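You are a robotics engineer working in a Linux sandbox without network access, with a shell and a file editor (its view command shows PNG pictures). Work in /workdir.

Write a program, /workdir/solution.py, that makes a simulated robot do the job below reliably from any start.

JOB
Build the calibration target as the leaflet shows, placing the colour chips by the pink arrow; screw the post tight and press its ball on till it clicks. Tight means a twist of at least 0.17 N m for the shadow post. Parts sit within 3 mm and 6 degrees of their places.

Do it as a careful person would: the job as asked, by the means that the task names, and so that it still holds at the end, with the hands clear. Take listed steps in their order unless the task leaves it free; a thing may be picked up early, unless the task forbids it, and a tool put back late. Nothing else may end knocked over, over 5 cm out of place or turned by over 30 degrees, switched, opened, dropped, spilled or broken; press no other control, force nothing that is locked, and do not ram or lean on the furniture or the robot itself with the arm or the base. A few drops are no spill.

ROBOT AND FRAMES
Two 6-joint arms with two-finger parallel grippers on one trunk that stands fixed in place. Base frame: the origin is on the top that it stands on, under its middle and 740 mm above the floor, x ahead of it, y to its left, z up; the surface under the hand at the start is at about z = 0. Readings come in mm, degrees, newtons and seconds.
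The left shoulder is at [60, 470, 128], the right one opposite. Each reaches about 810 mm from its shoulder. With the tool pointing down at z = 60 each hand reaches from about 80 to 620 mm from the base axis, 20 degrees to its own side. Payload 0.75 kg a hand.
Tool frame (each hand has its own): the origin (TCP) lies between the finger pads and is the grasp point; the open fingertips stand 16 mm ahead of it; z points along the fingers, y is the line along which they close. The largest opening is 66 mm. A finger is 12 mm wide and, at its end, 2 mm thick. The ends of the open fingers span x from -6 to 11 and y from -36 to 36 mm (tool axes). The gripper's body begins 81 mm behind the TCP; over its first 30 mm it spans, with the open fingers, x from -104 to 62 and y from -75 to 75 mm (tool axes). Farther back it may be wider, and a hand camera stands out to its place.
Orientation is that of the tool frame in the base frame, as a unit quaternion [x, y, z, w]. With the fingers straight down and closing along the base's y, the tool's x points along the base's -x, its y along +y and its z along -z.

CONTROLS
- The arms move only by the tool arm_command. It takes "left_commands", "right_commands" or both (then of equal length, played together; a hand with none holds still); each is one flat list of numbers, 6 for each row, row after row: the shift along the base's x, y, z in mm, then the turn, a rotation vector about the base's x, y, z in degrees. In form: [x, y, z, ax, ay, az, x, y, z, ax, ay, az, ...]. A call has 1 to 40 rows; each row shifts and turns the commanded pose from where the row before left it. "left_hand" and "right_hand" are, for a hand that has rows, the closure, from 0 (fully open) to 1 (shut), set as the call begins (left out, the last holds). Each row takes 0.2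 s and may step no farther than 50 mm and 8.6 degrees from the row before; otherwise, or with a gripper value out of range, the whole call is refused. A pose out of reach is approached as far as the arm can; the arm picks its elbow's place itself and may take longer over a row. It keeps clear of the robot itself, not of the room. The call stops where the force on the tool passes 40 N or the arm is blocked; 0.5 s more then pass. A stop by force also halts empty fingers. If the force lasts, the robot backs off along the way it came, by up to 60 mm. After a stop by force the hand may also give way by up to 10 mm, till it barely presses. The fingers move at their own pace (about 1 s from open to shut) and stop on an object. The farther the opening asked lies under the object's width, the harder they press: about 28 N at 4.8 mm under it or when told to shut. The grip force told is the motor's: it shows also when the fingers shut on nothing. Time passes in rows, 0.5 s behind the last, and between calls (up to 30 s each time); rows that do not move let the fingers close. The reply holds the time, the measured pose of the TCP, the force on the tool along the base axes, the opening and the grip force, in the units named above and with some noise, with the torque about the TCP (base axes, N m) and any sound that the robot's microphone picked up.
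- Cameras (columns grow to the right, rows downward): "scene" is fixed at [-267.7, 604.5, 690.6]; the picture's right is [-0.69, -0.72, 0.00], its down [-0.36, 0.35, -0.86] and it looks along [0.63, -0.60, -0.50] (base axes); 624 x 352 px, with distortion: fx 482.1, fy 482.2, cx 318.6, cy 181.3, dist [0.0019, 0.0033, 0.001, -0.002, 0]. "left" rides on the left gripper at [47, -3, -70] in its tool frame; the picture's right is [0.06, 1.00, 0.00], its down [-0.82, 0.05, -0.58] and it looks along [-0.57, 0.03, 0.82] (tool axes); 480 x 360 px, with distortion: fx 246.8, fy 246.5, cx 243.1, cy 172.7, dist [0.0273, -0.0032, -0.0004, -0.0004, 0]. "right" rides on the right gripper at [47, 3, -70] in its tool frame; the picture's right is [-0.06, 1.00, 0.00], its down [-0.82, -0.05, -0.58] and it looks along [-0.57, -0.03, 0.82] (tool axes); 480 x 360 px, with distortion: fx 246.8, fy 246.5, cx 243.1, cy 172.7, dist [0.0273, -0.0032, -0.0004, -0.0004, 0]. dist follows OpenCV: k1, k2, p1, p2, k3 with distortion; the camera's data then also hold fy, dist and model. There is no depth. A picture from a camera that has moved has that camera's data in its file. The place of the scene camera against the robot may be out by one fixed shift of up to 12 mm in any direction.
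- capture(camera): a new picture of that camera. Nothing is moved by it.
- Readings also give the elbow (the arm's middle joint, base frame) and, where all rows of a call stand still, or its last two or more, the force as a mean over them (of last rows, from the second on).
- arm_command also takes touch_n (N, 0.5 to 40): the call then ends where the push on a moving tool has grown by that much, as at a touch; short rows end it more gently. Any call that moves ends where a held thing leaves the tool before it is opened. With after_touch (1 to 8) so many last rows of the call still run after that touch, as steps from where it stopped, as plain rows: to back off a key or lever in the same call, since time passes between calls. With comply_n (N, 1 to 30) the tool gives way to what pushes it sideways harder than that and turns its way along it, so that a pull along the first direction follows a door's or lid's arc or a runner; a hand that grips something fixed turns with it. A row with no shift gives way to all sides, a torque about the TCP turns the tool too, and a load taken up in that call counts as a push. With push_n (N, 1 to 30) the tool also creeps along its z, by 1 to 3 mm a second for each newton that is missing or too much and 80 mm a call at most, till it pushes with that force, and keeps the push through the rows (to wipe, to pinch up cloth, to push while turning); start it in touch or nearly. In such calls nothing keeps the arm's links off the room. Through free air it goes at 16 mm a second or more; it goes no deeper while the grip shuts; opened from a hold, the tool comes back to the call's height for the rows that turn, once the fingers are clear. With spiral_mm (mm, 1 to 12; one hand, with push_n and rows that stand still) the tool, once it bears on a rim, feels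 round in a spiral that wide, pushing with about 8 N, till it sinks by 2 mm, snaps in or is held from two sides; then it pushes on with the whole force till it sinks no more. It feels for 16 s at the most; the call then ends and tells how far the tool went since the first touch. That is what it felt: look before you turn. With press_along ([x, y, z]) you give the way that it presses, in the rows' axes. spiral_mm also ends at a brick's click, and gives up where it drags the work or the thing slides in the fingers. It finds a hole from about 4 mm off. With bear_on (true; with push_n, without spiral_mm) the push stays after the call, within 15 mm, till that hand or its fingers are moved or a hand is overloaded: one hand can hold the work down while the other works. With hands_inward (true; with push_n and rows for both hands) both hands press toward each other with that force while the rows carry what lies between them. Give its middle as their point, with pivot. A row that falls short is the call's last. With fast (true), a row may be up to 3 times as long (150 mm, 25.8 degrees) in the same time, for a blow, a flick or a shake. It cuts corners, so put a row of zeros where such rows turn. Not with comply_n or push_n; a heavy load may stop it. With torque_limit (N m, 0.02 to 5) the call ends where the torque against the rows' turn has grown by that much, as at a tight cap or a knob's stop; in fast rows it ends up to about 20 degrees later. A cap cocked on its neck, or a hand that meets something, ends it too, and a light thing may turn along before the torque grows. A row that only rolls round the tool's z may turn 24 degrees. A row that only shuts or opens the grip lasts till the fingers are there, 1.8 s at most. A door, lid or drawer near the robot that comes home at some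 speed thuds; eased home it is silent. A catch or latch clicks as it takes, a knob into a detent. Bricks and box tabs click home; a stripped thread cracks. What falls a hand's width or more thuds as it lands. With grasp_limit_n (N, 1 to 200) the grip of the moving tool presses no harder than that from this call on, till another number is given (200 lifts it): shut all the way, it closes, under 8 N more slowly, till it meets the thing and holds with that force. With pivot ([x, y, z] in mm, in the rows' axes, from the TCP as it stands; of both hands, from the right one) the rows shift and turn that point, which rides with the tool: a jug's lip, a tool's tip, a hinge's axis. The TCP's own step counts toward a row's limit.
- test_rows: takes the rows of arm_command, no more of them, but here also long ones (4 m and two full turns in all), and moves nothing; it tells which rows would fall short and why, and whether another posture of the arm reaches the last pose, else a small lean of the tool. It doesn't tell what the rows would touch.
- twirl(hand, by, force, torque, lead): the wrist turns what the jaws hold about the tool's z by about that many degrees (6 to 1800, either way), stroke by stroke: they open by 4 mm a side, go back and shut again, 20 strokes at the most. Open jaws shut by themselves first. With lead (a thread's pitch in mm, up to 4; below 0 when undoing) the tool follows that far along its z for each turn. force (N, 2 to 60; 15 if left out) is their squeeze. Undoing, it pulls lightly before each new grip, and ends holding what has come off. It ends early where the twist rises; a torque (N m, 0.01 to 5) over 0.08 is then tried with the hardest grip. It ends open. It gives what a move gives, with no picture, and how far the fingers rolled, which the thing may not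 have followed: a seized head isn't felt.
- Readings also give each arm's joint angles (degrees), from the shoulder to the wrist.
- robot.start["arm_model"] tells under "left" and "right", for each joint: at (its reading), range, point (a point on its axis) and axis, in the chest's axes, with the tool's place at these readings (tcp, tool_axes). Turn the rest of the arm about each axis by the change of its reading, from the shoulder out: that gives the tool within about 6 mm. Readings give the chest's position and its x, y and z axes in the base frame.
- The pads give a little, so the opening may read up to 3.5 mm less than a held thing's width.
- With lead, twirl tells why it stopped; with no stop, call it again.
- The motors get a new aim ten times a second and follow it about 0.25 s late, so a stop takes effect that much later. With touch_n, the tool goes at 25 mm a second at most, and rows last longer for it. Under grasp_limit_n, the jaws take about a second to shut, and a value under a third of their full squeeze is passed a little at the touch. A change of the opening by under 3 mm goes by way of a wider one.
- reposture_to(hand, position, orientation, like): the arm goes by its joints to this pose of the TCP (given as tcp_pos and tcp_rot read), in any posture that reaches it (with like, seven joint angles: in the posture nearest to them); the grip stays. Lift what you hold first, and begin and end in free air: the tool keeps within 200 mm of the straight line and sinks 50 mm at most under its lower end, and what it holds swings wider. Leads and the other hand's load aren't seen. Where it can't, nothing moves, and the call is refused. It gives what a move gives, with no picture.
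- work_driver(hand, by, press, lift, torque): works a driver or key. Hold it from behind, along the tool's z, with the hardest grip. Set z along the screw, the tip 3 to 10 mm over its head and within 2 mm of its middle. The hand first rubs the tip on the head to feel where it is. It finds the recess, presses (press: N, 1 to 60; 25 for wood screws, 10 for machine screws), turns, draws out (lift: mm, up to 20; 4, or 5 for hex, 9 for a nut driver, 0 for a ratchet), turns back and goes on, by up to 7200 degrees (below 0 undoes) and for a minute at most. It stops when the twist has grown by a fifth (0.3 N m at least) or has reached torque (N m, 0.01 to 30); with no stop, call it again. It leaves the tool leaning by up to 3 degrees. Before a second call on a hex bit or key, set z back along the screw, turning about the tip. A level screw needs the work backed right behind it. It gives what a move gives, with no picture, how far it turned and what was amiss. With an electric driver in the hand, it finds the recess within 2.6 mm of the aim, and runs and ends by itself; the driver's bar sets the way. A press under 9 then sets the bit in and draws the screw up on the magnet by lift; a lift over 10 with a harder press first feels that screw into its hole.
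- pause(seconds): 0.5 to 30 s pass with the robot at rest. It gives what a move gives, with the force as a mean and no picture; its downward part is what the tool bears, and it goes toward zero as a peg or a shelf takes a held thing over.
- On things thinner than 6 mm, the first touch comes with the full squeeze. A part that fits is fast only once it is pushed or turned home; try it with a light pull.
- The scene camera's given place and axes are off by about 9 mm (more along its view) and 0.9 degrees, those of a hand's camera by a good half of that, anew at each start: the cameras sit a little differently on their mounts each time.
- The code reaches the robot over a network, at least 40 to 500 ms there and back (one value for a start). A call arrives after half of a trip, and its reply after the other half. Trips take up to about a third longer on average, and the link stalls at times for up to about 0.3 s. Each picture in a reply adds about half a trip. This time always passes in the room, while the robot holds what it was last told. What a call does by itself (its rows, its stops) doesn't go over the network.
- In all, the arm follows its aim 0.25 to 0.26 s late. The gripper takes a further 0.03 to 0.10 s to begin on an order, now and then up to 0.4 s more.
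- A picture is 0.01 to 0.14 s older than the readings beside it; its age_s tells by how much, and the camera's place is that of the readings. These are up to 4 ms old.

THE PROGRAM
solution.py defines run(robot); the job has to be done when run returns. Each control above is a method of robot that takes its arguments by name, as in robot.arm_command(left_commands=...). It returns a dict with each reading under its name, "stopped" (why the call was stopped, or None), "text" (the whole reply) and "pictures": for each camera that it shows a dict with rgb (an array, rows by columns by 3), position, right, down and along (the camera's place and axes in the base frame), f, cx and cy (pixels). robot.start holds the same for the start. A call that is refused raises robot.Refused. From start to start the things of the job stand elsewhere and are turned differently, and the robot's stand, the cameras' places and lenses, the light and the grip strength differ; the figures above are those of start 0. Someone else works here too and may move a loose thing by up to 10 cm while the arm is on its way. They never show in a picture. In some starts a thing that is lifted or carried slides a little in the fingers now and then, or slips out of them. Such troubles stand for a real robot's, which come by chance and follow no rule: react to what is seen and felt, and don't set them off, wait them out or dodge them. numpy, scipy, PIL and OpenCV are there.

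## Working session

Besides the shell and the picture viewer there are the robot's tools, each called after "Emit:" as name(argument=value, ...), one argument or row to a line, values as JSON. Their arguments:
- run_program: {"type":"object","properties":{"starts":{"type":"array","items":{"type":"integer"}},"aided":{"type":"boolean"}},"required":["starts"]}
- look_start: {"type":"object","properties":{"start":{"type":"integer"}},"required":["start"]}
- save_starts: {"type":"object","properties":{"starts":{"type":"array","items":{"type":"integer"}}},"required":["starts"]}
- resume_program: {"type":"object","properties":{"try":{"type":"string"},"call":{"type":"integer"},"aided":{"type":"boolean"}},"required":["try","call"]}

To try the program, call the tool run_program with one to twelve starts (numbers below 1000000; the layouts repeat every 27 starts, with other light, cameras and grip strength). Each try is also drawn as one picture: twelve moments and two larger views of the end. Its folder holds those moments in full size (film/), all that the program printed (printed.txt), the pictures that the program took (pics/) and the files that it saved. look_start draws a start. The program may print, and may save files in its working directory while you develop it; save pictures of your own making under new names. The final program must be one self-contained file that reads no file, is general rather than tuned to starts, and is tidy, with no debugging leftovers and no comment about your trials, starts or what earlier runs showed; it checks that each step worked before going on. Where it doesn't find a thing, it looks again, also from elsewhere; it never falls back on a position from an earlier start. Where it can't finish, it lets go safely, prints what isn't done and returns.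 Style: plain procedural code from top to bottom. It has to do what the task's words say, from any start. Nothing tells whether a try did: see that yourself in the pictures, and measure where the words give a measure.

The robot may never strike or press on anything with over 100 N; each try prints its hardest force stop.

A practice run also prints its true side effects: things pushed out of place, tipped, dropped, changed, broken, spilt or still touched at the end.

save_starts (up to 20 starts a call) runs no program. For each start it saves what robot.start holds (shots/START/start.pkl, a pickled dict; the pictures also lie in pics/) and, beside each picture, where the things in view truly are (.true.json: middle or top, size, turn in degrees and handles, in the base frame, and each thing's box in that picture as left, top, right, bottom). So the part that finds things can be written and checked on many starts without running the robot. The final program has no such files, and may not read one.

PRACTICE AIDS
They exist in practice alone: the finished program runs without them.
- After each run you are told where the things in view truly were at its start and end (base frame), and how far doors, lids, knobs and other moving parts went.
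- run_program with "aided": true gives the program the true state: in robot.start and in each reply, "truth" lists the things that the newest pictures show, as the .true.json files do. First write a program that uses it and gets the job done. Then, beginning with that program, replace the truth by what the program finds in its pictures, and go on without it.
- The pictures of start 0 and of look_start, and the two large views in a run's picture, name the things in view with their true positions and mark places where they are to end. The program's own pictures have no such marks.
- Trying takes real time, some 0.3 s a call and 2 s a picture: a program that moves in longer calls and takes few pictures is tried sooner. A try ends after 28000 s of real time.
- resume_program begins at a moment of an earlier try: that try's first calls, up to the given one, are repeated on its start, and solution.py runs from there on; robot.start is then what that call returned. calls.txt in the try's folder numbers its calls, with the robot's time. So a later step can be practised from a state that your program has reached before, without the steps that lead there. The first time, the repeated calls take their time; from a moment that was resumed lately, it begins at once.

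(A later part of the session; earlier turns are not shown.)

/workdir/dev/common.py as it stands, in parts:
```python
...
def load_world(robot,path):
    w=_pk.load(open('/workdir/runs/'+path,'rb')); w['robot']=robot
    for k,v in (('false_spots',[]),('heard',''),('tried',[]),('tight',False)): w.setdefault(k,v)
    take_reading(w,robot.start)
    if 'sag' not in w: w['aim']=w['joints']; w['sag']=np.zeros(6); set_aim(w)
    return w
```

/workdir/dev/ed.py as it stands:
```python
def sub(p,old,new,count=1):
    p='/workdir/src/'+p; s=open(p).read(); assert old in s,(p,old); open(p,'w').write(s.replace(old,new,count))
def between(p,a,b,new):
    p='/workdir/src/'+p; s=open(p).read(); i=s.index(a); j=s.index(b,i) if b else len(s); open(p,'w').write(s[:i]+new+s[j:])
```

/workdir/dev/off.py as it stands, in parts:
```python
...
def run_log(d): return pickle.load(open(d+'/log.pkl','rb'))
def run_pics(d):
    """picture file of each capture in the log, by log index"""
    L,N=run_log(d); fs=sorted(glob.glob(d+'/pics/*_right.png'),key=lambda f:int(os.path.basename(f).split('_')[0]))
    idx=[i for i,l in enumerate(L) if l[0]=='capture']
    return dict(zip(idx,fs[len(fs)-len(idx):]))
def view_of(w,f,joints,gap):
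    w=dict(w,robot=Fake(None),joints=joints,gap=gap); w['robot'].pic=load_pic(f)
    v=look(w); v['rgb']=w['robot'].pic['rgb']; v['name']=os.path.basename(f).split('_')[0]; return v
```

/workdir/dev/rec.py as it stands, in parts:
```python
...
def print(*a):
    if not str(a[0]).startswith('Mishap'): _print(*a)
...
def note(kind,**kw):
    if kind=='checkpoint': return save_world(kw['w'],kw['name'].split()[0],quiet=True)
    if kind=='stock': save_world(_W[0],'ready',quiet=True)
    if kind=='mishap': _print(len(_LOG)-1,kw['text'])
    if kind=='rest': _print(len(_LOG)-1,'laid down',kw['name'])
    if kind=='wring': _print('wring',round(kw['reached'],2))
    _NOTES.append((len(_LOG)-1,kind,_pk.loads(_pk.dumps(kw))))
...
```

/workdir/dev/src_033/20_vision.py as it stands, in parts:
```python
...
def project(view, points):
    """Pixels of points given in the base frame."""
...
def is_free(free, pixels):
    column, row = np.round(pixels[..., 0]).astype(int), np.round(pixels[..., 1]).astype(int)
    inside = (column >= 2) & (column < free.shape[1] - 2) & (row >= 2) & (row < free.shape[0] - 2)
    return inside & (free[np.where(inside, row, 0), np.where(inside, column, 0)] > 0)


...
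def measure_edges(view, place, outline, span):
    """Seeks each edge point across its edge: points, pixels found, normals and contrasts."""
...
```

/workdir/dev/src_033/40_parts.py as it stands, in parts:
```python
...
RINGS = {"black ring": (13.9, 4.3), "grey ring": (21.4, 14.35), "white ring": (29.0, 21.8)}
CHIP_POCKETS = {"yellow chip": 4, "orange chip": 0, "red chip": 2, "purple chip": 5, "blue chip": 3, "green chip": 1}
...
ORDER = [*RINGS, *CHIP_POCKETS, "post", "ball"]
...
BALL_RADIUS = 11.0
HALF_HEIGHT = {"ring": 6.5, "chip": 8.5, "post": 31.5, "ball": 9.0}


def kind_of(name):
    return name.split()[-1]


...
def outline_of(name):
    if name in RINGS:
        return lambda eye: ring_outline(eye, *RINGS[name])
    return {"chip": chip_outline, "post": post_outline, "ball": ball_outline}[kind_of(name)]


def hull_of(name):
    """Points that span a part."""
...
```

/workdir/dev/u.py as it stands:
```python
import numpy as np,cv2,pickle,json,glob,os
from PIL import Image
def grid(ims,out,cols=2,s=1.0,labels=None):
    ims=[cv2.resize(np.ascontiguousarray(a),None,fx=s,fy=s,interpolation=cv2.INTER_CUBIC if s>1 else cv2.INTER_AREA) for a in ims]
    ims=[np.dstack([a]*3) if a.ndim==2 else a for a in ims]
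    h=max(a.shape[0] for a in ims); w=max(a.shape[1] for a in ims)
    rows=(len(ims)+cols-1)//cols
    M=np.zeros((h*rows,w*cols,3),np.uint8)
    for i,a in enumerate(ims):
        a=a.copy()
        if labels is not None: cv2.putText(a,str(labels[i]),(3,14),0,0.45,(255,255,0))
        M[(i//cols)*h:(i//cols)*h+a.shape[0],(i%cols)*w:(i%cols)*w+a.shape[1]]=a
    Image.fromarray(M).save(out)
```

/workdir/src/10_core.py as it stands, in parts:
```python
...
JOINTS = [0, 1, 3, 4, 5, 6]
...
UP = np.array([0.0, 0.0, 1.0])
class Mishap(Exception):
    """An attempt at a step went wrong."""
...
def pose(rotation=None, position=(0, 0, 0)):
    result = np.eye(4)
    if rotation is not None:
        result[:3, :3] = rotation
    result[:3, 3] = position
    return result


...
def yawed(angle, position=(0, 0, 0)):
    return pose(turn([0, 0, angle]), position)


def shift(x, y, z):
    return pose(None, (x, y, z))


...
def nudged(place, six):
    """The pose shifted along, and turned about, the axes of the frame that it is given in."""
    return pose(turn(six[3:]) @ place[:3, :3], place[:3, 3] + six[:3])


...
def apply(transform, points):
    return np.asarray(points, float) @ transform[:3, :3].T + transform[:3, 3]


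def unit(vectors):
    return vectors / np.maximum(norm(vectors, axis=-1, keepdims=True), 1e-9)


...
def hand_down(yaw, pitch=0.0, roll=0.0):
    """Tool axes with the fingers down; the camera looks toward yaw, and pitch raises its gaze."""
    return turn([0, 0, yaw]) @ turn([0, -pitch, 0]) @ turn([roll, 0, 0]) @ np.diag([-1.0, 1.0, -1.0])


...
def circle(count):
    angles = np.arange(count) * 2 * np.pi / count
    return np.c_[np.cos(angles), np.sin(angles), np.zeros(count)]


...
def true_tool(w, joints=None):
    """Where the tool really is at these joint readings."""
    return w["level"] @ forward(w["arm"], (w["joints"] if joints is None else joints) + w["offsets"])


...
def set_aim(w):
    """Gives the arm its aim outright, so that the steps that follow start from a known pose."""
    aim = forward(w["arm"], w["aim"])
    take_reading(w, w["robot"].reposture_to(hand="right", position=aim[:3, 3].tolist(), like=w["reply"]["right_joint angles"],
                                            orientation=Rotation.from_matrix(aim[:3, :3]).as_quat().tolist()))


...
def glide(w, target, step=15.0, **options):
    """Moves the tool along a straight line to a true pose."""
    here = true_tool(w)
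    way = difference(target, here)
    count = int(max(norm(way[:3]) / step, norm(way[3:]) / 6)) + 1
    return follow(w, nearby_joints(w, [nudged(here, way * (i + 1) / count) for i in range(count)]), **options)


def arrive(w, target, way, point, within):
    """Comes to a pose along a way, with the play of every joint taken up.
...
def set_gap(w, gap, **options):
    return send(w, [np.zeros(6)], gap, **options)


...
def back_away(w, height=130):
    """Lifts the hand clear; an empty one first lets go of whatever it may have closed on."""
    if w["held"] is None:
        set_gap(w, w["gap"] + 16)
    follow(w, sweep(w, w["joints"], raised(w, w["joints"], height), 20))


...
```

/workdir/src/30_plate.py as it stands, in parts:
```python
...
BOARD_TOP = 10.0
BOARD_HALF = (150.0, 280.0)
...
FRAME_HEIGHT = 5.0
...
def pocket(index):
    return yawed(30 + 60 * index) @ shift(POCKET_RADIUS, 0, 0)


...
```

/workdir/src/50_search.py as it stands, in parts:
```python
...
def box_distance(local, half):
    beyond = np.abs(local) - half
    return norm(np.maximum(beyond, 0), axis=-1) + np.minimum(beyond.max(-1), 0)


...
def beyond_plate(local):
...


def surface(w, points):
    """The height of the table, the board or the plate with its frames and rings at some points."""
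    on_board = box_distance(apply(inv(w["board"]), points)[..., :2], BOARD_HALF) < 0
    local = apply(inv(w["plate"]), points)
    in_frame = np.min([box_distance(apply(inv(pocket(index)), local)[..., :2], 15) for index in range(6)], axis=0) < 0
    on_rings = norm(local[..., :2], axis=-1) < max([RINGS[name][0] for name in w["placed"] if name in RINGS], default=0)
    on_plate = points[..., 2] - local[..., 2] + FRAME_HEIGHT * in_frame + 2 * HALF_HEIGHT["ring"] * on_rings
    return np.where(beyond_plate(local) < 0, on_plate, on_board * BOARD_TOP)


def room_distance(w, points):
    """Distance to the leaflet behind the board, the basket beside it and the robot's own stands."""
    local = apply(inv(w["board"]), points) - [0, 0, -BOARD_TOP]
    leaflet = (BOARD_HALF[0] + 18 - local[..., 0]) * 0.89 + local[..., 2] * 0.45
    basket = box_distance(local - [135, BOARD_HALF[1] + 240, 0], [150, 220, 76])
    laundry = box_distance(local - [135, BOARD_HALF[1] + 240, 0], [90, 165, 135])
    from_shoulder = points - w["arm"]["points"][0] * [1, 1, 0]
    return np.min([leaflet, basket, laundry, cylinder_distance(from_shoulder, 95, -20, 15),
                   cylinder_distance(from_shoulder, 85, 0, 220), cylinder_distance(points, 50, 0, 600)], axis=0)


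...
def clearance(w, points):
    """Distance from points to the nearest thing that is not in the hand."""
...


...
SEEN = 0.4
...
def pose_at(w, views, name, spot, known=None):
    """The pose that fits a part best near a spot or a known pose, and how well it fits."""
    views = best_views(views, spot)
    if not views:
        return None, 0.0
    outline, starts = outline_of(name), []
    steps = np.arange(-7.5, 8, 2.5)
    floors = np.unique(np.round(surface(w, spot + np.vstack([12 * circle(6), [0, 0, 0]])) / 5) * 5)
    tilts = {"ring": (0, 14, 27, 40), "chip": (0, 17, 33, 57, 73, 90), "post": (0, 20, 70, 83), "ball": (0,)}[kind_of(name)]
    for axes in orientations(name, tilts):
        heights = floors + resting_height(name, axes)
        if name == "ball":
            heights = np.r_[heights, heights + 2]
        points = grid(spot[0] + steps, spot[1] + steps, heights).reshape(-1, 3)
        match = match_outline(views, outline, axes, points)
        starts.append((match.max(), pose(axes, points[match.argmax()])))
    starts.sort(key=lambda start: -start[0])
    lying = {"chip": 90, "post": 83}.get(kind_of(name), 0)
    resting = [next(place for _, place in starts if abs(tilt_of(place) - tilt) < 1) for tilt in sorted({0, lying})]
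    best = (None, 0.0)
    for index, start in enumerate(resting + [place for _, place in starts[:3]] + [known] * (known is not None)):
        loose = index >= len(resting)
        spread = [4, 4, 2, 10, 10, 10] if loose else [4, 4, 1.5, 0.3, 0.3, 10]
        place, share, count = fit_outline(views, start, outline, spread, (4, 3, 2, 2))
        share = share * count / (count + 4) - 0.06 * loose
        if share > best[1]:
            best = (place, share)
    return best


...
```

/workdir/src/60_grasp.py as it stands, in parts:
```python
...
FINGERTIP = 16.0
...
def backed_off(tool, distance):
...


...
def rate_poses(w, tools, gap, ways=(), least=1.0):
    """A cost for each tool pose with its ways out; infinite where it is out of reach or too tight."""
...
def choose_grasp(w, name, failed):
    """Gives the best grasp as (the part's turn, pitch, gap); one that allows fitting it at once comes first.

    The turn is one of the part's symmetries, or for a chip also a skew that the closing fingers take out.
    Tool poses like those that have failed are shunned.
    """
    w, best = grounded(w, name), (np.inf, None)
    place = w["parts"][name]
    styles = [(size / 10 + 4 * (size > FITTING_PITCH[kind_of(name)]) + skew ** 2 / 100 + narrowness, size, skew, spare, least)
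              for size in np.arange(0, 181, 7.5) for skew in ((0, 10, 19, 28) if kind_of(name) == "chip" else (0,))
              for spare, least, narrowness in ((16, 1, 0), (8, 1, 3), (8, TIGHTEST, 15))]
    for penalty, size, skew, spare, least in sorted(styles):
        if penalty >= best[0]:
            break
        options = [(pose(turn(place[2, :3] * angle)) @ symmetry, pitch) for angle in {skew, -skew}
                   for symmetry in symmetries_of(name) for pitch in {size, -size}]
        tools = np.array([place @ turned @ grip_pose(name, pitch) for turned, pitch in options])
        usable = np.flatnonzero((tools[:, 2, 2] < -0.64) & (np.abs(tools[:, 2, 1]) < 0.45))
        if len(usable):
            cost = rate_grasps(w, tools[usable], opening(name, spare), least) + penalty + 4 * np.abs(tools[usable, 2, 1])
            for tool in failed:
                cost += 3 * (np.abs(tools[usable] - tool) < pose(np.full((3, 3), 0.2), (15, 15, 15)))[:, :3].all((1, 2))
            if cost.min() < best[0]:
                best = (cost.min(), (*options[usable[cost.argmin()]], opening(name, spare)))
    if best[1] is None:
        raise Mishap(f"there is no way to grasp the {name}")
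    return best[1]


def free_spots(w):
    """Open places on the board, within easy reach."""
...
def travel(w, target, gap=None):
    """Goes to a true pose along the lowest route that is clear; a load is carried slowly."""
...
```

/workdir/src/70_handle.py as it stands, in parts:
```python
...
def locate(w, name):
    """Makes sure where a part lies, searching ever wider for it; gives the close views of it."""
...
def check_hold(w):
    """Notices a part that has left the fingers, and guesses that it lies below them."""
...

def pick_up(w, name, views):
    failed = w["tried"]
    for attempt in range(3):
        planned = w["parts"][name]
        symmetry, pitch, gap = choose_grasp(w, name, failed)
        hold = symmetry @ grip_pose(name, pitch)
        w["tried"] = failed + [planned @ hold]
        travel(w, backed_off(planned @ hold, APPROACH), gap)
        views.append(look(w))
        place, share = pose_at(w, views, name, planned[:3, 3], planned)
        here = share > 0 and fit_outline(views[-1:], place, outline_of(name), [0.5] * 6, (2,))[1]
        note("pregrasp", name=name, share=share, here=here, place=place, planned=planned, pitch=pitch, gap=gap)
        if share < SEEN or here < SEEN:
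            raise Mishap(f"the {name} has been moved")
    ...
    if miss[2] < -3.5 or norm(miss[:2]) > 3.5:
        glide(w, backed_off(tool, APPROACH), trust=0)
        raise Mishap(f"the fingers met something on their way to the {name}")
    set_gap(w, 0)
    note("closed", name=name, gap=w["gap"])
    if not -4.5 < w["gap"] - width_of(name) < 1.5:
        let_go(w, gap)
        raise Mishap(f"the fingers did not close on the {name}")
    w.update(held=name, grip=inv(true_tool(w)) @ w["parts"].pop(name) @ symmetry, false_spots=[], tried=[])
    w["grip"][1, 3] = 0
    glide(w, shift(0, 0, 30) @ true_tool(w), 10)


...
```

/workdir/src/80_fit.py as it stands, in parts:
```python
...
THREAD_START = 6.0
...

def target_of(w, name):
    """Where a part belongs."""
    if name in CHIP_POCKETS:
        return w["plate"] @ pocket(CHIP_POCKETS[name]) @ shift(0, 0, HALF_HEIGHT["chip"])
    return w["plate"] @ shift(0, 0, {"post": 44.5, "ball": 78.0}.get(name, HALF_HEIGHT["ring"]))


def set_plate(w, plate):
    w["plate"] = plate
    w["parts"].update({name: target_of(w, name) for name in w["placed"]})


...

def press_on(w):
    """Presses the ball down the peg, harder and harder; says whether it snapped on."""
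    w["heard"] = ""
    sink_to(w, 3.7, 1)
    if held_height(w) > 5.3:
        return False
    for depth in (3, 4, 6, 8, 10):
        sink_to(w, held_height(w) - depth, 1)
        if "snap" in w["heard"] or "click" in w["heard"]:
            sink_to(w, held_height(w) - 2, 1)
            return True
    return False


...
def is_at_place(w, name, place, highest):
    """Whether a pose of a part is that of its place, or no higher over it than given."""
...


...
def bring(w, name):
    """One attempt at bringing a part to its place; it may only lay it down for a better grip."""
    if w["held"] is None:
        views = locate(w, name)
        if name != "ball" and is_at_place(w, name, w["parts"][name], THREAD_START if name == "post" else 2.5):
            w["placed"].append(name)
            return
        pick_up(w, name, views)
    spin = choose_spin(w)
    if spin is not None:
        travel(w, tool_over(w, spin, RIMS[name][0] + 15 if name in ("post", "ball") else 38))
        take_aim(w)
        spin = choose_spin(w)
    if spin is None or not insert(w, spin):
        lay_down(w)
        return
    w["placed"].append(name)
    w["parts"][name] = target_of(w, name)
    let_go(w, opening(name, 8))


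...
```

View /workdir/dev/a.png

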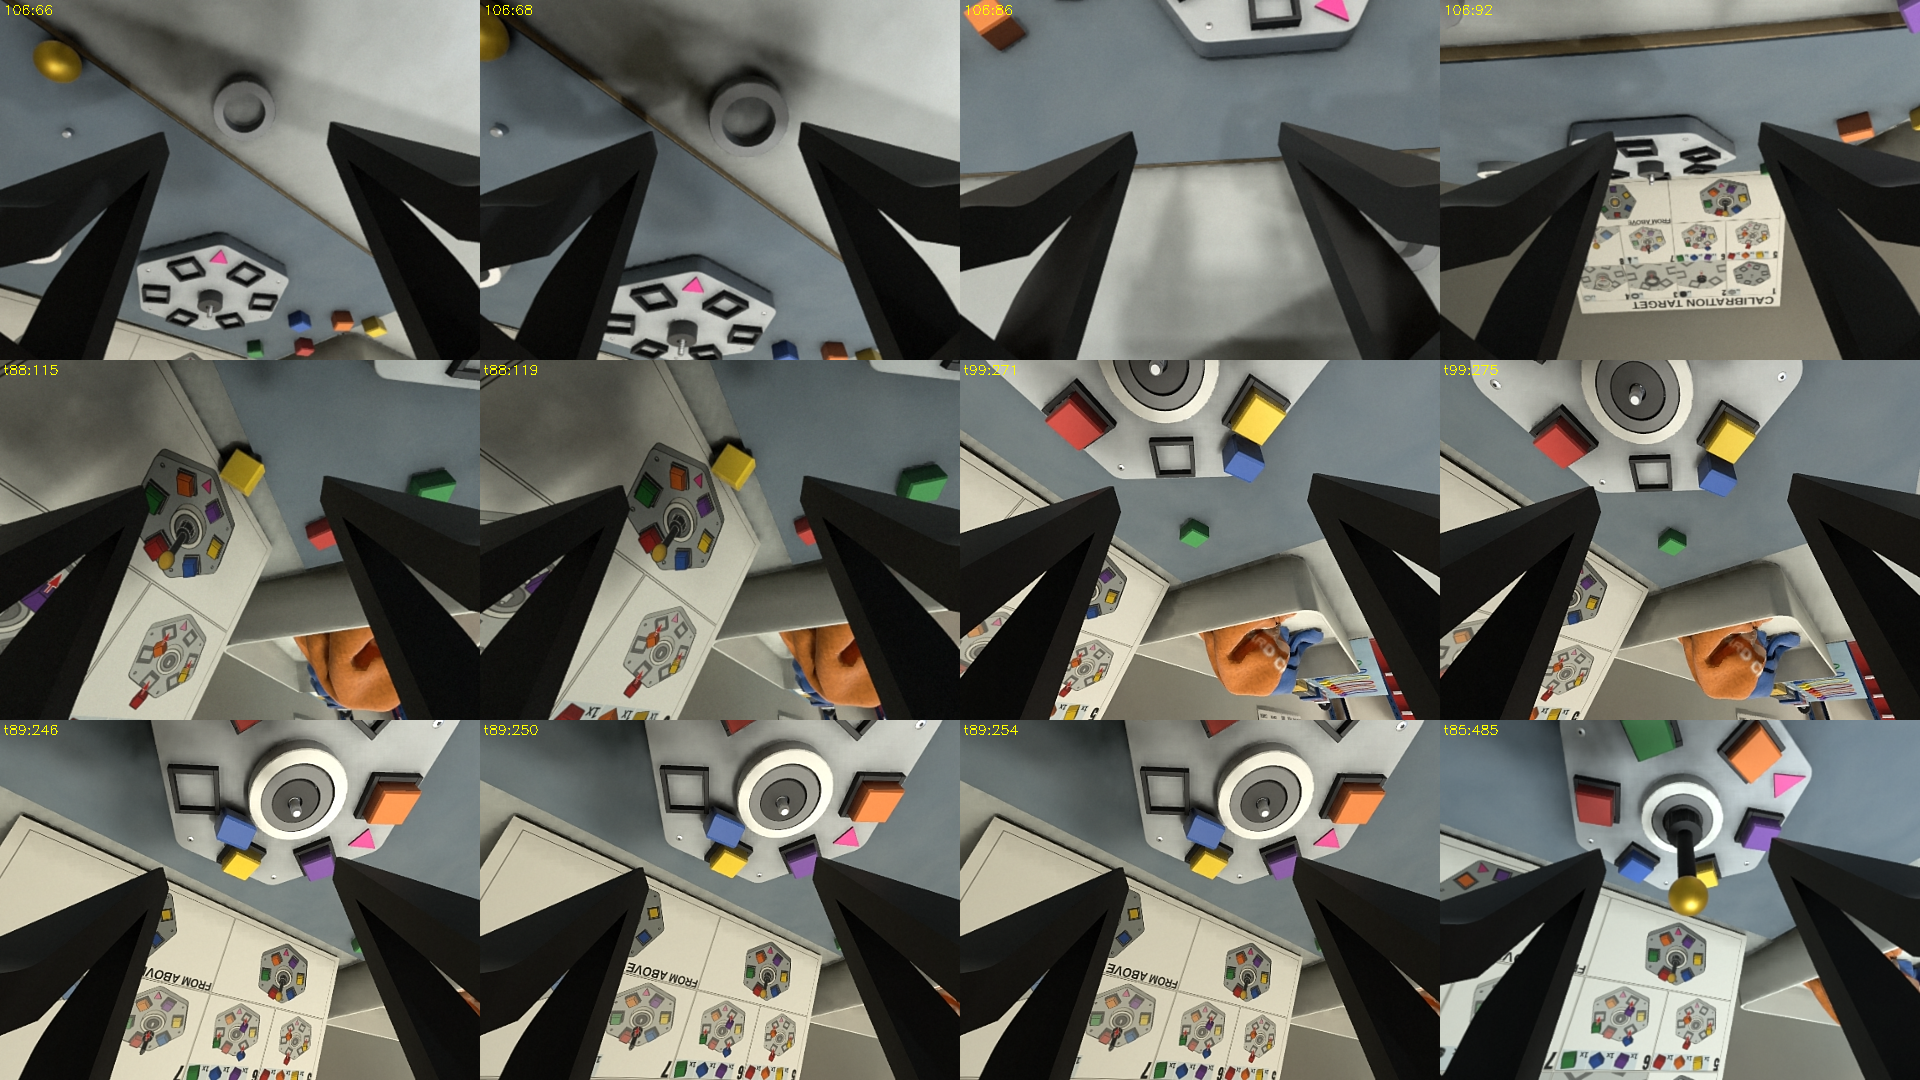

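```bash
cd /workdir/dev; cat > rp.py <<'E'
"""replay helpers"""
from off import *
def world_at(run,label):
    d=glob.glob('/workdir/runs/'+run+'*')[0]; w=pickle.load(open(d+f'/w_{label}.pkl','rb')); L,N=run_log(d); P=run_pics(d)
    w.setdefault('upset',False); w.setdefault('tried',[])
    def view(i):
        k=max(k for k in P if k<=i); o=[l[2] for l in L[:k] if 'right_finger_gap' in l[2]][-1]
        v=view_of(w,P[k],np.array(o['right_joint angles'])[JOINTS],o['right_finger_gap']); v['k']=k; return v
    return w,view,L,N
def overlay(v,place,name):
    im=v['rgb'].copy(); rows=outline_of(name)(apply(inv(place),v['camera'][:3,3])); px=project(v,apply(place,rows[:,:3]))
    for p,ok in zip(px,is_free(v['free'],px)): cv2.circle(im,tuple(np.round(p).astype(int).tolist()),1,(255,0,0) if ok else (0,0,255),-1)
    return im
E
python3 - <<'E'
from rp import *
w,view,L,N=world_at('034_start106','black')
ims=[];lab=[]
for i,ks in ((76,[72,74,76]),(82,[78,80,82]),(84,[84,86])):
    n=[n for j,k,n in N if j==i and k in('locate','look_for')][0]
    for k in ks: ims.append(overlay(view(k),n['place'],'grey ring')); lab.append(f'{i}:{k}')
montage(ims,'/workdir/dev/a.png',4,1.0,lab)
E
```

```text
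(no output)
```

View /workdir/dev/a.png

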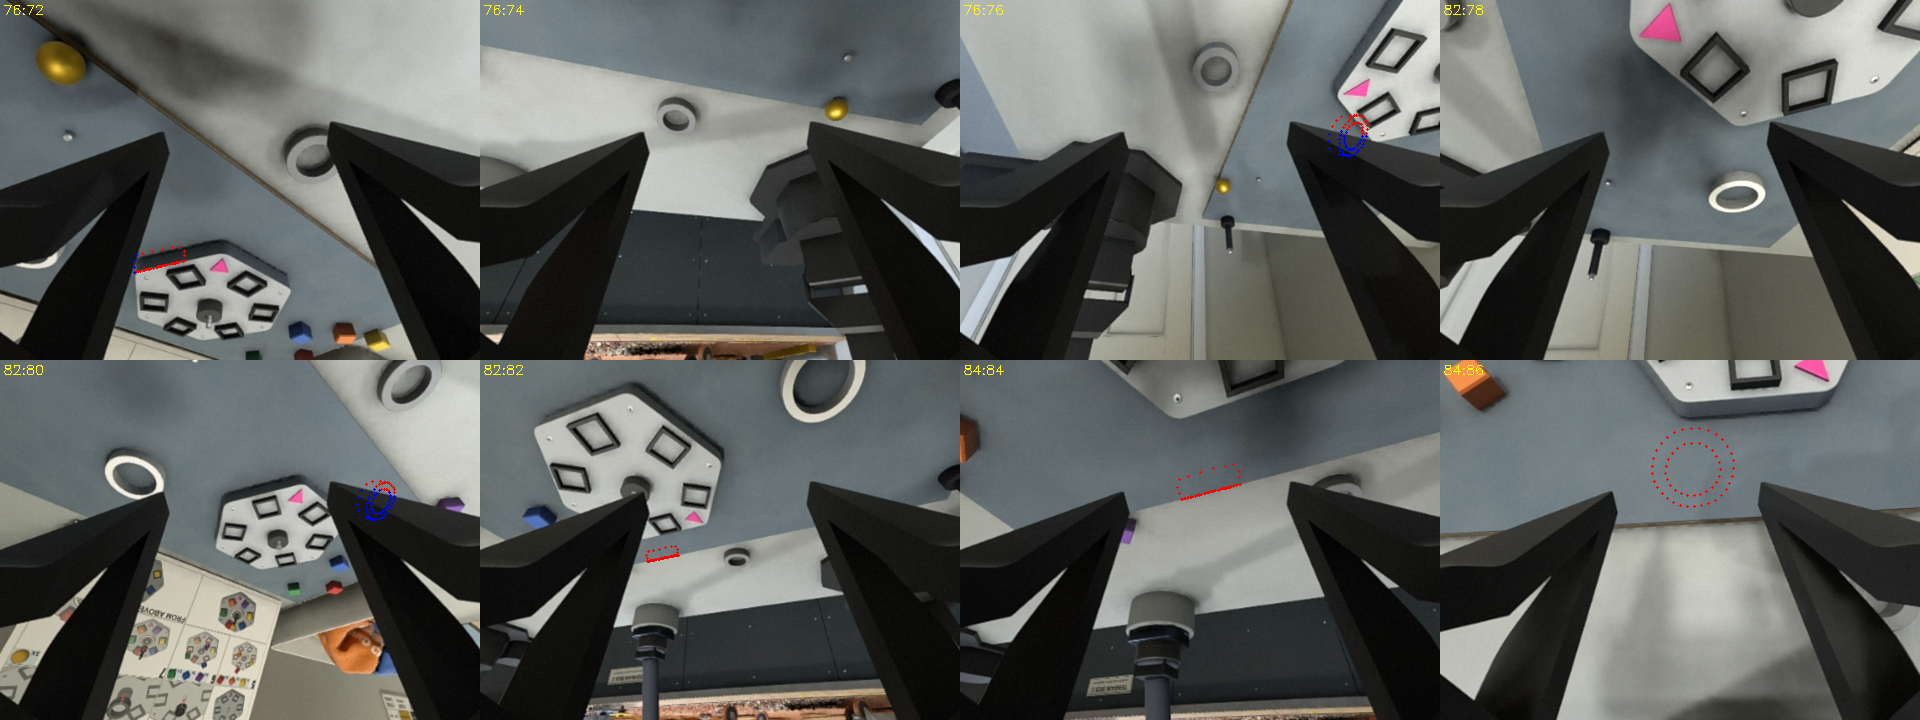

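```bash
cd /workdir/dev; cat > w1.py <<'E'
from rp import *
import collections
def stats(views,place,outline):
    found=[measure_edges(v,place,outline,2) for v in views]
    contrast=np.concatenate([e[3] for e in found])
    if len(contrast)<6: return 0,0
    def misses(six):
        p=nudged(place,six); return np.concatenate([((project(v,apply(p,pts))-px)*nr).sum(1) for v,(pts,px,nr,_) in zip(views,found)])
    m=misses(np.zeros(6)); J=np.column_stack([(misses(0.01*a)-m)/0.01 for a in np.eye(6)[:3]])
    good=np.clip((contrast-0.02)/0.06,0,1)*np.exp(-m**2)
    return good.mean(),np.linalg.eigvals(np.linalg.solve(J.T@J+1e-3*np.eye(3),J.T@(J*good[:,None]))).real.min()
S=collections.defaultdict(list)
for d in sorted(glob.glob('/workdir/runs/03[34]_*')):
    r=os.path.basename(d); w,view,L,N=world_at(r,'ready')
    for i,k,n in N:
        if k in('locate','pregrasp') and n['place'] is not None and n['share']>0.38:
            v=view(i); a,b=stats([v],n['place'],outline_of(n['name']))
        elif k=='grip':
            v=view(i); g=n['slid'] if n['better']>n['share']+0.05 else n['grip']; a,b=stats([dict(v,camera=w['mount'])],g,outline_of(n['name']))
        else: continue
        if a>0.38: S[k,kind_of(n['name'])].append((b,a,f"{r.split('t')[-1]}:{i}"))
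for k in sorted(S):
    v=sorted(S[k]); print(k,len(v),'median',round(v[len(v)//2][0],2),' '.join(f'{b:.2f}/{a:.2f}({t})' for b,a,t in v[:6]))
E
time python3 w1.py
```

```text
('grip', 'ball') 48 median 0.87 0.55/0.84(39:425) 0.70/0.87(39:468) 0.70/0.80(73:390) 0.72/0.89(73:369) 0.72/0.87(65:437) 0.73/0.87(78:401)
('grip', 'chip') 398 median 0.57 0.00/0.71(89:280) 0.00/0.89(107:128) 0.00/0.91(28:169) 0.00/0.96(28:167) 0.00/0.78(99:146) 0.00/0.78(99:148)
('grip', 'post') 46 median 0.7 0.27/0.64(77:249) 0.48/0.68(59:272) 0.61/0.71(59:264) 0.62/0.66(81:311) 0.62/0.74(83:311) 0.64/0.73(39:304)
('grip', 'ring') 153 median 0.62 0.38/0.60(83:95) 0.40/0.70(39:67) 0.45/0.65(73:45) 0.46/0.60(59:85) 0.46/0.70(89:81) 0.46/0.60(106:161)
('locate', 'ball') 25 median 0.65 0.22/0.57(39:459) 0.28/0.65(73:381) 0.32/0.66(81:412) 0.33/0.64(59:387) 0.46/0.72(70:405) 0.49/0.76(107:462)
('locate', 'chip') 191 median 0.63 0.19/0.51(99:279) 0.20/0.54(99:271) 0.21/0.46(99:275) 0.21/0.64(99:291) 0.25/0.70(99:283) 0.25/0.70(99:299)
('locate', 'post') 24 median 0.65 0.36/0.58(28:238) 0.45/0.70(85:354) 0.56/0.64(70:284) 0.60/0.68(83:303) 0.61/0.69(89:391) 0.62/0.74(85:337)
('locate', 'ring') 79 median 0.8 0.00/0.84(106:90) 0.00/0.85(106:84) 0.40/0.66(59:56) 0.43/0.61(106:66) 0.52/0.76(99:36) 0.55/0.70(106:102)
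('pregrasp', 'ball') 27 median 0.65 0.29/0.64(59:389) 0.33/0.63(83:420) 0.34/0.65(39:441) 0.44/0.68(65:421) 0.49/0.74(85:472) 0.51/0.63(83:437)
('pregrasp', 'chip') 175 median 0.59 0.06/0.40(81:167) 0.23/0.49(65:151) 0.27/0.46(85:258) 0.33/0.50(39:226) 0.38/0.62(81:192) 0.38/0.66(107:178)
('pregrasp', 'post') 22 median 0.61 0.54/0.61(65:303) 0.55/0.62(70:286) 0.56/0.66(87:306) 0.56/0.62(87:321) 0.56/0.60(81:302) 0.58/0.63(39:298)
('pregrasp', 'ring') 76 median 0.71 0.34/0.70(59:38) 0.39/0.52(65:63) 0.40/0.67(85:76) 0.42/0.75(28:39) 0.51/0.78(98:38) 0.51/0.67(77:55)
real	0m31.159s
user	0m25.693s
sys	0m1.310s
```

```bash
cd /workdir/dev; python3 - <<'E'
from ed import *
sub('50_search.py','''        share = share * count / (count + 4) - 0.06 * loose
        if share > best[1]:''','''        share = share * count / (count + 4) - 0.06 * loose
        face_on = max(abs(unit(view["camera"][:3, 3] - place[:3, 3]) @ place[:3, 2]) for view in views)
        if share > best[1] and (name not in RINGS or face_on > 0.3):''')
sub('50_search.py','''    """The pose that fits a part best near a spot or a known pose, and how well it fits."""''',
'''    """The pose that fits a part best near a spot or a known pose, and how well it fits.

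    A ring seen edge-on would fit any straight edge, so such poses don't count.
    """''')
between('40_parts.py','def surface','def room_distance','''def surface(w, points):
    """The height at which a part would lie at some points: on the table, the board, the plate or the post."""
    on_board = box_distance(apply(inv(w["board"]), points)[..., :2], BOARD_HALF) < 0
    local = apply(inv(w["plate"]), points)
    height = FRAME_HEIGHT * np.any([box_distance(apply(inv(pocket(index)), local)[..., :2], 15) < 0 for index in range(6)], 0)
    for name in w["placed"]:
        if name in RINGS or name == "post":
            radius, top = (BALL_RADIUS, SEATS["ball"] - HALF_HEIGHT["ball"]) if name == "post" else (RINGS[name][0], 13)
            height = np.maximum(height, top * (norm(local[..., :2], axis=-1) < radius))
    return np.where(beyond_plate(local) < 0, points[..., 2] - local[..., 2] + height, on_board * BOARD_TOP)


''')
sub('40_parts.py','''"ball": 9.0}
''','''"ball": 9.0}
SEATS = {"ring": 6.5, "chip": 8.5, "post": 44.5, "ball": 78.0}
''')
between('80_fit.py','def target_of','def set_plate','''def target_of(w, name):
    """Where a part belongs."""
    base = w["plate"] @ pocket(CHIP_POCKETS[name]) if name in CHIP_POCKETS else w["plate"]
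    return base @ shift(0, 0, SEATS[kind_of(name)])


''')
sub('80_fit.py','''def press_on(w):
    """Presses the ball down the peg, harder and harder; says whether it snapped on."""
    w["heard"] = ""
''','''def has_clicked(w):
    return "snap" in w["heard"] or "click" in w["heard"]


def press_on(w):
    """Presses the ball down the peg, harder and harder; says whether it snapped on."""
''')
sub('80_fit.py','''        if "snap" in w["heard"] or "click" in w["heard"]:
            sink''','''        if has_clicked(w):
            sink''')
sub('80_fit.py','''        if name != "ball" and is_at_place(w, name, w["parts"][name], THREAD_START if name == "post" else 2.5):
''','''        there = is_at_place(w, name, w["parts"][name], THREAD_START if name == "post" else 2.5)
        if there and (name != "ball" or has_clicked(w)):
''')
sub('70_handle.py','false_spots=[], tried=[])','false_spots=[], tried=[], heard="")')
sub('60_grasp.py','''    if best[1] is None:
        raise Mishap(f"there is no way to grasp the {name}")
    return best[1]''','''    return best[1]''')
sub('60_grasp.py','''    """Gives the best grasp as (the part's turn, pitch, gap); one that allows fitting it at once comes first.
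''','''    """Gives the best grasp as (the part's turn, pitch, gap), or None; one that allows fitting at once comes first.
''')
sub('70_handle.py','''        symmetry, pitch, gap = choose_grasp(w, name, failed)
''','''        grasp = choose_grasp(w, name, failed)
        if grasp is None:
            drag_clear(w, name)
            raise Mishap(f"the {name} lay too hemmed in to be grasped")
        symmetry, pitch, gap = grasp
''')
sub('70_handle.py','def pick_up(w, name, views):','''def drag_clear(w, name):
    """Draws a part toward open ground, with the shut fingers on top of it."""
    place = w["parts"][name]
    hull = apply(place, hull_of(name))
    others = dict(w, parts={other: at for other, at in w["parts"].items() if other != name})
    way = max(30 * circle(12), key=lambda way: clearance(others, hull + np.linspace(0, way, 5)[:, None]).mean())
    top = pose(None, [*place[:2, 3], hull[:, 2].max() - 2.5])
    tools = [top @ pose(hand_down(yaw, pitch)) @ shift(0, 0, -FINGERTIP) for yaw in range(0, 360, 30) for pitch in (-30, -15, 0, 15, 30)]
    cost = rate_poses(others, tools, 0, [way, 30 * UP])
    if not np.isfinite(cost.min()):
        raise Mishap(f"the hand cannot get at the {name}")
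    tool = tools[cost.argmin()]
    travel(w, shift(0, 0, 30) @ tool, 0)
    arrive(w, shift(0, 0, 8) @ tool, -UP, [0, 0, FINGERTIP], 2)
    for step in (UP * (tool - true_tool(w))[2, 3], way, 30 * UP):
        glide(w, shift(*step) @ true_tool(w), 4, trust=0)
        note("drag", step=step, at=true_tool(w)[:3, 3] - tool[:3, 3], force=w["reply"]["right_force"])
    w["parts"][name] = shift(*way) @ place


def pick_up(w, name, views):''')
E
cat > exp22.py <<'E'


# ---- resumed experiments
import glob as _g
def _match(robot):
    q=np.array(robot.start['right_joint angles']); t=robot.start['t']
    for run_,(call,label,fn) in CASES.items():
        L,N=_pk.load(open('/workdir/runs/'+run_+'/log.pkl','rb'))
        o=[l[2] for l in L[:call+1] if 'right_joint angles' in l[2]][-1]
        if np.abs(np.array(o['right_joint angles'])-q).max()<0.6 and abs(o['t']-t)<20: return run_,call,label,fn,N
def new_world(robot):
    run_,call,label,fn,N=_match(robot); print('case',run_,call)
    w=load_world(robot,f'{run_}/w_{label}.pkl'); w['_fn']=fn
    if call!=w['call']:
        for i,k,n in N:
            if w['call']<i<=call and k=='locate' and n['share']>SEEN: w['parts'][n['name']]=n['place']
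            if w['call']<i<=call and k=='plate' and n['share']>0.6: w['plate']=n['plate']
    w['aim']=w['joints']; w['sag']=np.zeros(6); set_aim(w)
    return w
def prepare(w):
    fn=w.pop('_fn',None)
    if fn: fn(w)
    return True
_fit=fit_part; _STOP=[]
def only(*names):
    def f(w): ORDER[:]=w['placed']+list(names)
    return f
def inspect(w): return True
def topple(w):
    ORDER[:]=w['placed']+['post']
    pick_up(w,'post',locate(w,'post'))
    spot=free_spots(w)[0]; yaw=np.degrees(np.arctan2(-true_tool(w)[0,1],true_tool(w)[1,1]))
    travel(w,pose(hand_down(yaw,-40),spot+[0,0,50])); set_gap(w,w['gap']+10); set_gap(w,0)
    try: check_hold(w)
    except Mishap: back_away(w)
def move_plate(w):
    ORDER[:]=w['placed']+['red chip']; set_plate(w,shift(55,-60,0)@w['plate']@yawed(35))
CASES={'034_start88':(115,'white',only('yellow chip')),'034_start99':(271,'purple',only('blue chip')),'034_start85':(485,'post',only('ball'))}
for _r,_l,_f in (('033_start57','green',topple),('033_start64','green',topple),('033_start77','orange',move_plate)):
    CASES[_r]=(_pk.load(open(f'/workdir/runs/{_r}/w_{_l}.pkl','rb'))['call'],_l,_f)
E
sed -i '1i import pickle as _pk' common.py; cat common.py; python3 - <<'E'
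import pickle
for r,l in (('033_start57','green'),('033_start64','green'),('033_start77','orange')): print(r,pickle.load(open(f'/workdir/runs/{r}/w_{l}.pkl','rb'))['call'])
E
./build.sh dev/exp22.py; head -3 ../runs/034_start88/calls.txt; sed -n 114,117p ../runs/034_start88/calls.txt | cut -c1-120
```

```text
import pickle as _pk

def save_world(w,label,quiet=False,**extra):
    d={k:v for k,v in w.items() if k not in('robot','reply')}; d.update(extra); d['call']=len(_LOG)-1
    _pk.dump(d,open(f'w_{label}.pkl','wb'))
    if not quiet: print('saved',label,'call',d['call'])
def load_world(robot,path):
    w=_pk.load(open('/workdir/runs/'+path,'rb')); w['robot']=robot
    for k,v in (('false_spots',[]),('heard',''),('tried',[]),('tight',False)): w.setdefault(k,v)
    take_reading(w,robot.start)
    if 'sag' not in w: w['aim']=w['joints']; w['sag']=np.zeros(6); set_aim(w)
    return w
033_start57 284
033_start64 248
033_start77 144
1878 solution.py
1 0.9 s reposture_to
2 2.7 s arm_command
3 3.0 s capture
114 203.5 s arm_command
115 203.7 s capture
116 205.2 s arm_command
117 206.4 s arm_commandTraceback (most recent call last):
  File "<stdin>", line 11, in <module>
  File "/workdir/dev/ed.py", line 4, in between
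    p='/workdir/src/'+p; s=open(p).read(); i=s.index(a); j=s.index(b,i) if b else len(s); open(p,'w').write(s[:i]+new+s[j:])
                                             ~~~~~~~^^^
ValueError: substring not found
```

```bash
cd /workdir/dev; grep -n "^def " ../src/40_parts.py ../src/50_search.py ../src/60_grasp.py ../src/70_handle.py | cut -d'(' -f1 | awk -F: '{print $1, $3}' | sed 's/..\/src\///' | awk '{a[$1]=a[$1]" "$3} END{for(k in a) print k, a[k]}'; grep -n "face_on" ../src/*.py; sed -i "s/('tight',False))/('tight',False),('upset',False))/" common.py
```

```text
70_handle.py  look_at look_around locate check_hold pick_up measure_grip let_go lay_down
40_parts.py  kind_of width_of rim_edges flank_edges ring_outline post_outline ball_outline chip_edges chip_outline outline_of hull_of
50_search.py  find_board box_distance cylinder_distance beyond_plate surface room_distance part_distance ground_distance clearance colour_mask orientations resting_height peaks likely_spots pose_at is_gold turned_to_hole find_part take_stock
60_grasp.py  hand_points carried backed_off opening rate_poses rate_grasps grip_pose spins_of symmetries_of turned_like grounded choose_grasp free_spots cradles choose_rest travel
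../src/50_search.py:179:        face_on = max(abs(unit(view["camera"][:3, 3] - place[:3, 3]) @ place[:3, 2]) for view in views)
../src/50_search.py:180:        if share > best[1] and (name not in RINGS or face_on > 0.3):
```

```bash
cd /workdir/dev; python3 - <<'E'
from ed import *
between('50_search.py','def surface','def room_distance','''def surface(w, points):
    """The height at which a part would lie at some points: on the table, the board, the plate or the post."""
    on_board = box_distance(apply(inv(w["board"]), points)[..., :2], BOARD_HALF) < 0
    local = apply(inv(w["plate"]), points)
    height = FRAME_HEIGHT * np.any([box_distance(apply(inv(pocket(index)), local)[..., :2], 15) < 0 for index in range(6)], 0)
    for name in w["placed"]:
        if name in RINGS or name == "post":
            radius, top = (BALL_RADIUS, SEATS["ball"] - HALF_HEIGHT["ball"]) if name == "post" else (RINGS[name][0], 13)
            height = np.maximum(height, top * (norm(local[..., :2], axis=-1) < radius))
    return np.where(beyond_plate(local) < 0, points[..., 2] - local[..., 2] + height, on_board * BOARD_TOP)


''')
sub('40_parts.py','''"ball": 9.0}
''','''"ball": 9.0}
SEATS = {"ring": 6.5, "chip": 8.5, "post": 44.5, "ball": 78.0}
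''')
between('80_fit.py','def target_of','def set_plate','''def target_of(w, name):
    """Where a part belongs."""
    base = w["plate"] @ pocket(CHIP_POCKETS[name]) if name in CHIP_POCKETS else w["plate"]
    return base @ shift(0, 0, SEATS[kind_of(name)])


''')
sub('80_fit.py','''def press_on(w):
    """Presses the ball down the peg, harder and harder; says whether it snapped on."""
    w["heard"] = ""
''','''def has_clicked(w):
    return "snap" in w["heard"] or "click" in w["heard"]


def press_on(w):
    """Presses the ball down the peg, harder and harder; says whether it snapped on."""
''')
sub('80_fit.py','''        if "snap" in w["heard"] or "click" in w["heard"]:
            sink''','''        if has_clicked(w):
            sink''')
sub('80_fit.py','''        if name != "ball" and is_at_place(w, name, w["parts"][name], THREAD_START if name == "post" else 2.5):
''','''        there = is_at_place(w, name, w["parts"][name], THREAD_START if name == "post" else 2.5)
        if there and (name != "ball" or has_clicked(w)):
''')
sub('70_handle.py','false_spots=[], tried=[])','false_spots=[], tried=[], heard="")')
sub('60_grasp.py','''    if best[1] is None:
        raise Mishap(f"there is no way to grasp the {name}")
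    return best[1]''','''    return best[1]''')
sub('60_grasp.py','''    """Gives the best grasp as (the part's turn, pitch, gap); one that allows fitting it at once comes first.
''','''    """Gives the best grasp as (the part's turn, pitch, gap), or None; one that allows fitting at once comes first.
''')
sub('70_handle.py','''        symmetry, pitch, gap = choose_grasp(w, name, failed)
''','''        grasp = choose_grasp(w, name, failed)
        if grasp is None:
            drag_clear(w, name)
            raise Mishap(f"the {name} lay too hemmed in to be grasped")
        symmetry, pitch, gap = grasp
''')
sub('70_handle.py','def pick_up(w, name, views):','''def drag_clear(w, name):
    """Draws a part toward open ground, with the shut fingers on top of it."""
    place = w["parts"][name]
    hull = apply(place, hull_of(name))
    others = dict(w, parts={other: at for other, at in w["parts"].items() if other != name})
    way = max(30 * circle(12), key=lambda way: clearance(others, hull + np.linspace(0, way, 5)[:, None]).mean())
    top = [*place[:2, 3], hull[:, 2].max() - 2.5]
    tools = [backed_off(pose(hand_down(yaw, pitch), top), FINGERTIP) for yaw in range(0, 360, 30) for pitch in range(-30, 31, 15)]
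    cost = rate_poses(others, tools, 0, [way, 30 * UP])
    if not np.isfinite(cost.min()):
        raise Mishap(f"the hand cannot get at the {name}")
    tool = tools[cost.argmin()]
    travel(w, shift(0, 0, 30) @ tool, 0)
    arrive(w, shift(0, 0, 8) @ tool, -UP, [0, 0, FINGERTIP], 2)
    for step in (UP * (tool - true_tool(w))[2, 3], way, 30 * UP):
        glide(w, shift(*step) @ true_tool(w), 4, trust=0)
        note("drag", step=step, at=true_tool(w)[:3, 3] - tool[:3, 3], force=w["reply"]["right_force"])
    w["parts"][name] = shift(*way) @ place


def pick_up(w, name, views):''')
E
./build.sh dev/exp22.py; python3 - <<'E'
from rp import *
for r,l,i,name in (('034_start88','white',115,'yellow chip'),('034_start99','purple',271,'blue chip')):
    w,view,L,N=world_at(r,l); w['parts'][name]=place=[n for j,k,n in N if j==i and k=='locate'][0]['place']
    hull = apply(place, hull_of(name))
    others = dict(w, parts={other: at for other, at in w["parts"].items() if other != name})
    print([round(clearance(others, hull + np.linspace(0, way, 5)[:, None]).mean(),1) for way in 30*circle(12)])
    way = max(30 * circle(12), key=lambda way: clearance(others, hull + np.linspace(0, way, 5)[:, None]).mean())
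    top = [*place[:2, 3], hull[:, 2].max() - 2.5]
    tools = [backed_off(pose(hand_down(yaw, pitch), top), FINGERTIP) for yaw in range(0, 360, 30) for pitch in range(-30, 31, 15)]
    cost = rate_poses(others, tools, 0, [way, 30 * UP]); print(way,top,np.isfinite(cost).sum(),cost.min(),divmod(cost.argmin(),5))
E
```

```text
1906 solution.py
[-4.2, -2.5, 1.7, 5.8, 7.4, 7.1, 7.1, 7.1, 7.4, 5.7, 1.6, -2.6]
[-15.    25.98   0.  ] [527.0880866658074, -113.4461445720189, 30.440410581480364] 11 0.09575093224015466 (1, 4)
[9.4, 10.3, 10.8, 10.2, 9.2, 6.7, 5.7, 6.2, 7.0, 7.4, 8.2, 9.2]
[15.   25.98  0.  ] [367.3377074652383, -137.20741650146076, 53.251739929921925] 56 0.07483303564078903 (2, 1)
```

Emit:
resume_program(
  try="034_start88",
  call=115,
)

```text
start 88: the program ran to its end; ended at 426 s after 100 calls; force stops 0; side effects: none; picture: runs/035_start88/film.png
truly, at the start (base frame, mm): target plate middle [360.0, -187.0, 30.0], turned -90.0 degrees; black target ring middle [491.0, -464.0, 17.0], turned 98.0 degrees; grey target ring middle [163.0, -372.0, 7.0], turned 94.0 degrees; white target ring middle [272.0, -381.0, 17.0], turned -55.0 degrees; red colour chip middle [481.0, -21.0, 19.0], turned -165.0 degrees; orange colour chip middle [347.0, 29.0, 19.0], turned 120.0 degrees; yellow colour chip middle [297.0, 100.0, 9.0], turned -112.0 degrees; green colour chip middle [401.0, -40.0, 19.0], turned -97.0 degrees; blue colour chip middle [350.0, -47.0, 19.0], turned -96.0 degrees; purple colour chip middle [270.0, -47.0, 19.0], turned -79.0 degrees; shadow post middle [333.0, -540.0, 32.0], turned -76.0 degrees; post ball middle [184.0, -425.0, 10.0], turned -152.0 degrees; blue t-shirt middle [508.0, 408.0, 39.0], its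 own corners (two of the hem, then the upper outer ends) [[569.0, 433.0, 5.0], [518.0, 386.0, 5.0], [401.0, 419.0, 5.0], [484.0, 448.0, 5.0]], the middle of its top edge [492.0, 428.0, 82.0], 17% lying open; laundry basket middle [490.0, 287.0, 38.0], turned -180.0 degrees; target kit board middle [360.0, -232.0, 8.0], turned -90.0 degrees; orange t-shirt middle [480.0, 189.0, 39.0], its own corners (two of the hem, then the upper outer ends) [[475.0, 108.0, 6.0], [457.0, 184.0, 5.0], [578.0, 205.0, 5.0], [407.0, 128.0, 7.0]], the middle of its top edge [533.0, 281.0, 6.0], 17% lying open
truly, at the end (base frame, mm): target plate middle [360.0, -187.0, 30.0], turned -90.0 degrees; black target ring middle [360.0, -187.0, 33.0], turned 52.0 degrees; grey target ring middle [360.0, -187.0, 33.0], turned 97.0 degrees; white target ring middle [360.0, -187.0, 33.0], turned -26.0 degrees; red colour chip middle [481.0, -21.0, 19.0], turned -165.0 degrees; orange colour chip middle [347.0, 29.0, 19.0], turned 120.0 degrees; yellow colour chip middle [521.0, -109.0, 17.0], turned 136.0 degrees; green colour chip middle [401.0, -40.0, 19.0], turned -97.0 degrees; blue colour chip middle [350.0, -47.0, 19.0], turned -96.0 degrees; purple colour chip middle [270.0, -47.0, 19.0], turned -79.0 degrees; shadow post middle [333.0, -540.0, 32.0], turned -76.0 degrees; post ball middle [184.0, -425.0, 10.0], turned -152.0 degrees; blue t-shirt middle [508.0, 408.0, 39.0], its own corners (two of the hem, then the upper outer ends) [[569.0, 433.0, 5.0], [518.0, 386.0, 5.0], [401.0, 419.0, 5.0], [484.0, 448.0, 5.0]], the middle of its top edge [492.0, 428.0, 82.0], 17% lying open; leaflet middle [629.0, -210.0, 133.0], turned -90.0 degrees; laundry basket middle [490.0, 287.0, 38.0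], turned -180.0 degrees; target kit board middle [360.0, -232.0, 8.0], turned -90.0 degrees
case 034_start88 115
8 the yellow chip lay too hemmed in to be grasped
17 the yellow chip lay too hemmed in to be grasped
27 the yellow chip lay too hemmed in to be grasped
33 the yellow chip has been moved
39 the yellow chip has been moved
45 the yellow chip has been moved
54 the yellow chip lay too hemmed in to be grasped
65 the yellow chip lay too hemmed in to be grasped
74 the yellow chip lay too hemmed in to be grasped
84 the yellow chip lay too hemmed in to be grasped
90 the yellow chip has been moved
96 the yellow chip has been moved
Not done: the yellow chip is not fitted, the post is not tight
cpu 31.4 calls 100
```

Emit:
resume_program(
  try="034_start99",
  call=271,
)

```text
start 99: the program ran to its end; ended at 635 s after 55 calls; force stops 0; side effects: none; picture: runs/036_start99/film.png
truly, at the start (base frame, mm): target plate middle [355.0, -188.0, 30.0], turned -90.0 degrees; black target ring middle [199.0, -292.0, 14.0], turned -24.0 degrees; grey target ring middle [305.0, -507.0, 17.0], turned 162.0 degrees; white target ring middle [272.0, -347.0, 17.0], turned -77.0 degrees; red colour chip middle [425.0, 34.0, 19.0], turned 105.0 degrees; orange colour chip middle [347.0, 36.0, 19.0], turned -132.0 degrees; yellow colour chip middle [230.0, 73.0, 11.0], turned -116.0 degrees; green colour chip middle [426.0, -49.0, 19.0], turned -70.0 degrees; blue colour chip middle [237.0, -44.0, 19.0], turned -110.0 degrees; purple colour chip middle [168.0, -5.0, 9.0], turned -158.0 degrees; shadow post middle [486.0, -384.0, 42.0], turned -64.0 degrees; post ball middle [455.0, -508.0, 20.0], turned -72.0 degrees; target kit board middle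 [355.0, -233.0, 8.0], turned -90.0 degrees; orange t-shirt middle [480.0, 189.0, 39.0], its own corners (two of the hem, then the upper outer ends) [[475.0, 108.0, 6.0], [457.0, 184.0, 5.0], [578.0, 205.0, 5.0], [407.0, 128.0, 7.0]], the middle of its top edge [533.0, 281.0, 6.0], 17% lying open; leaflet middle [623.0, -166.0, 133.0], turned -91.0 degrees; laundry basket middle [490.0, 287.0, 38.0], turned -180.0 degrees
truly, at the end (base frame, mm): target plate middle [355.0, -188.0, 30.0], turned -90.0 degrees; black target ring middle [355.0, -188.0, 33.0], turned -68.0 degrees; grey target ring middle [356.0, -187.0, 33.0], turned -138.0 degrees; white target ring middle [356.0, -187.0, 33.0], turned -59.0 degrees; red colour chip middle [415.0, -188.0, 35.0], turned -90.0 degrees; orange colour chip middle [325.0, -240.0, 35.0], turned -121.0 degrees; yellow colour chip middle [325.0, -136.0, 35.0], turned 120.0 degrees; green colour chip middle [426.0, -49.0, 19.0], turned -70.0 degrees; blue colour chip middle [385.0, -136.0, 35.0], turned 60.0 degrees; purple colour chip middle [295.0, -188.0, 35.0], turned 180.0 degrees; shadow post middle [486.0, -384.0, 42.0], turned -64.0 degrees; post ball middle [455.0, -508.0, 20.0], turned -72.0 degrees; target kit board middle [355.0, -233.0, 8.0], turned -90.0 degrees; leaflet middle [623.0, -166.0, 133.0], turned -91.0 degrees; blue t-shirt middle [508.0, 408.0, 39.0], its own corners (two of the hem, then the upper outer ends) [[569.0, 433.0, 5.0], [518.0, 386.0, 5.0], [401.0, 419.0, 5.0], [484.0, 448.0, 5.0]], the middle of its top edge [492.0, 428.0, 82.0], 17% lying open; laundry basket middle [490.0, 287.0, 38.0], turned -180.0 degrees
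case 034_start99 271
8 the blue chip lay too hemmed in to be grasped
31 laid down blue chip
Not done: the post is not tight
cpu 8.0 calls 55
```

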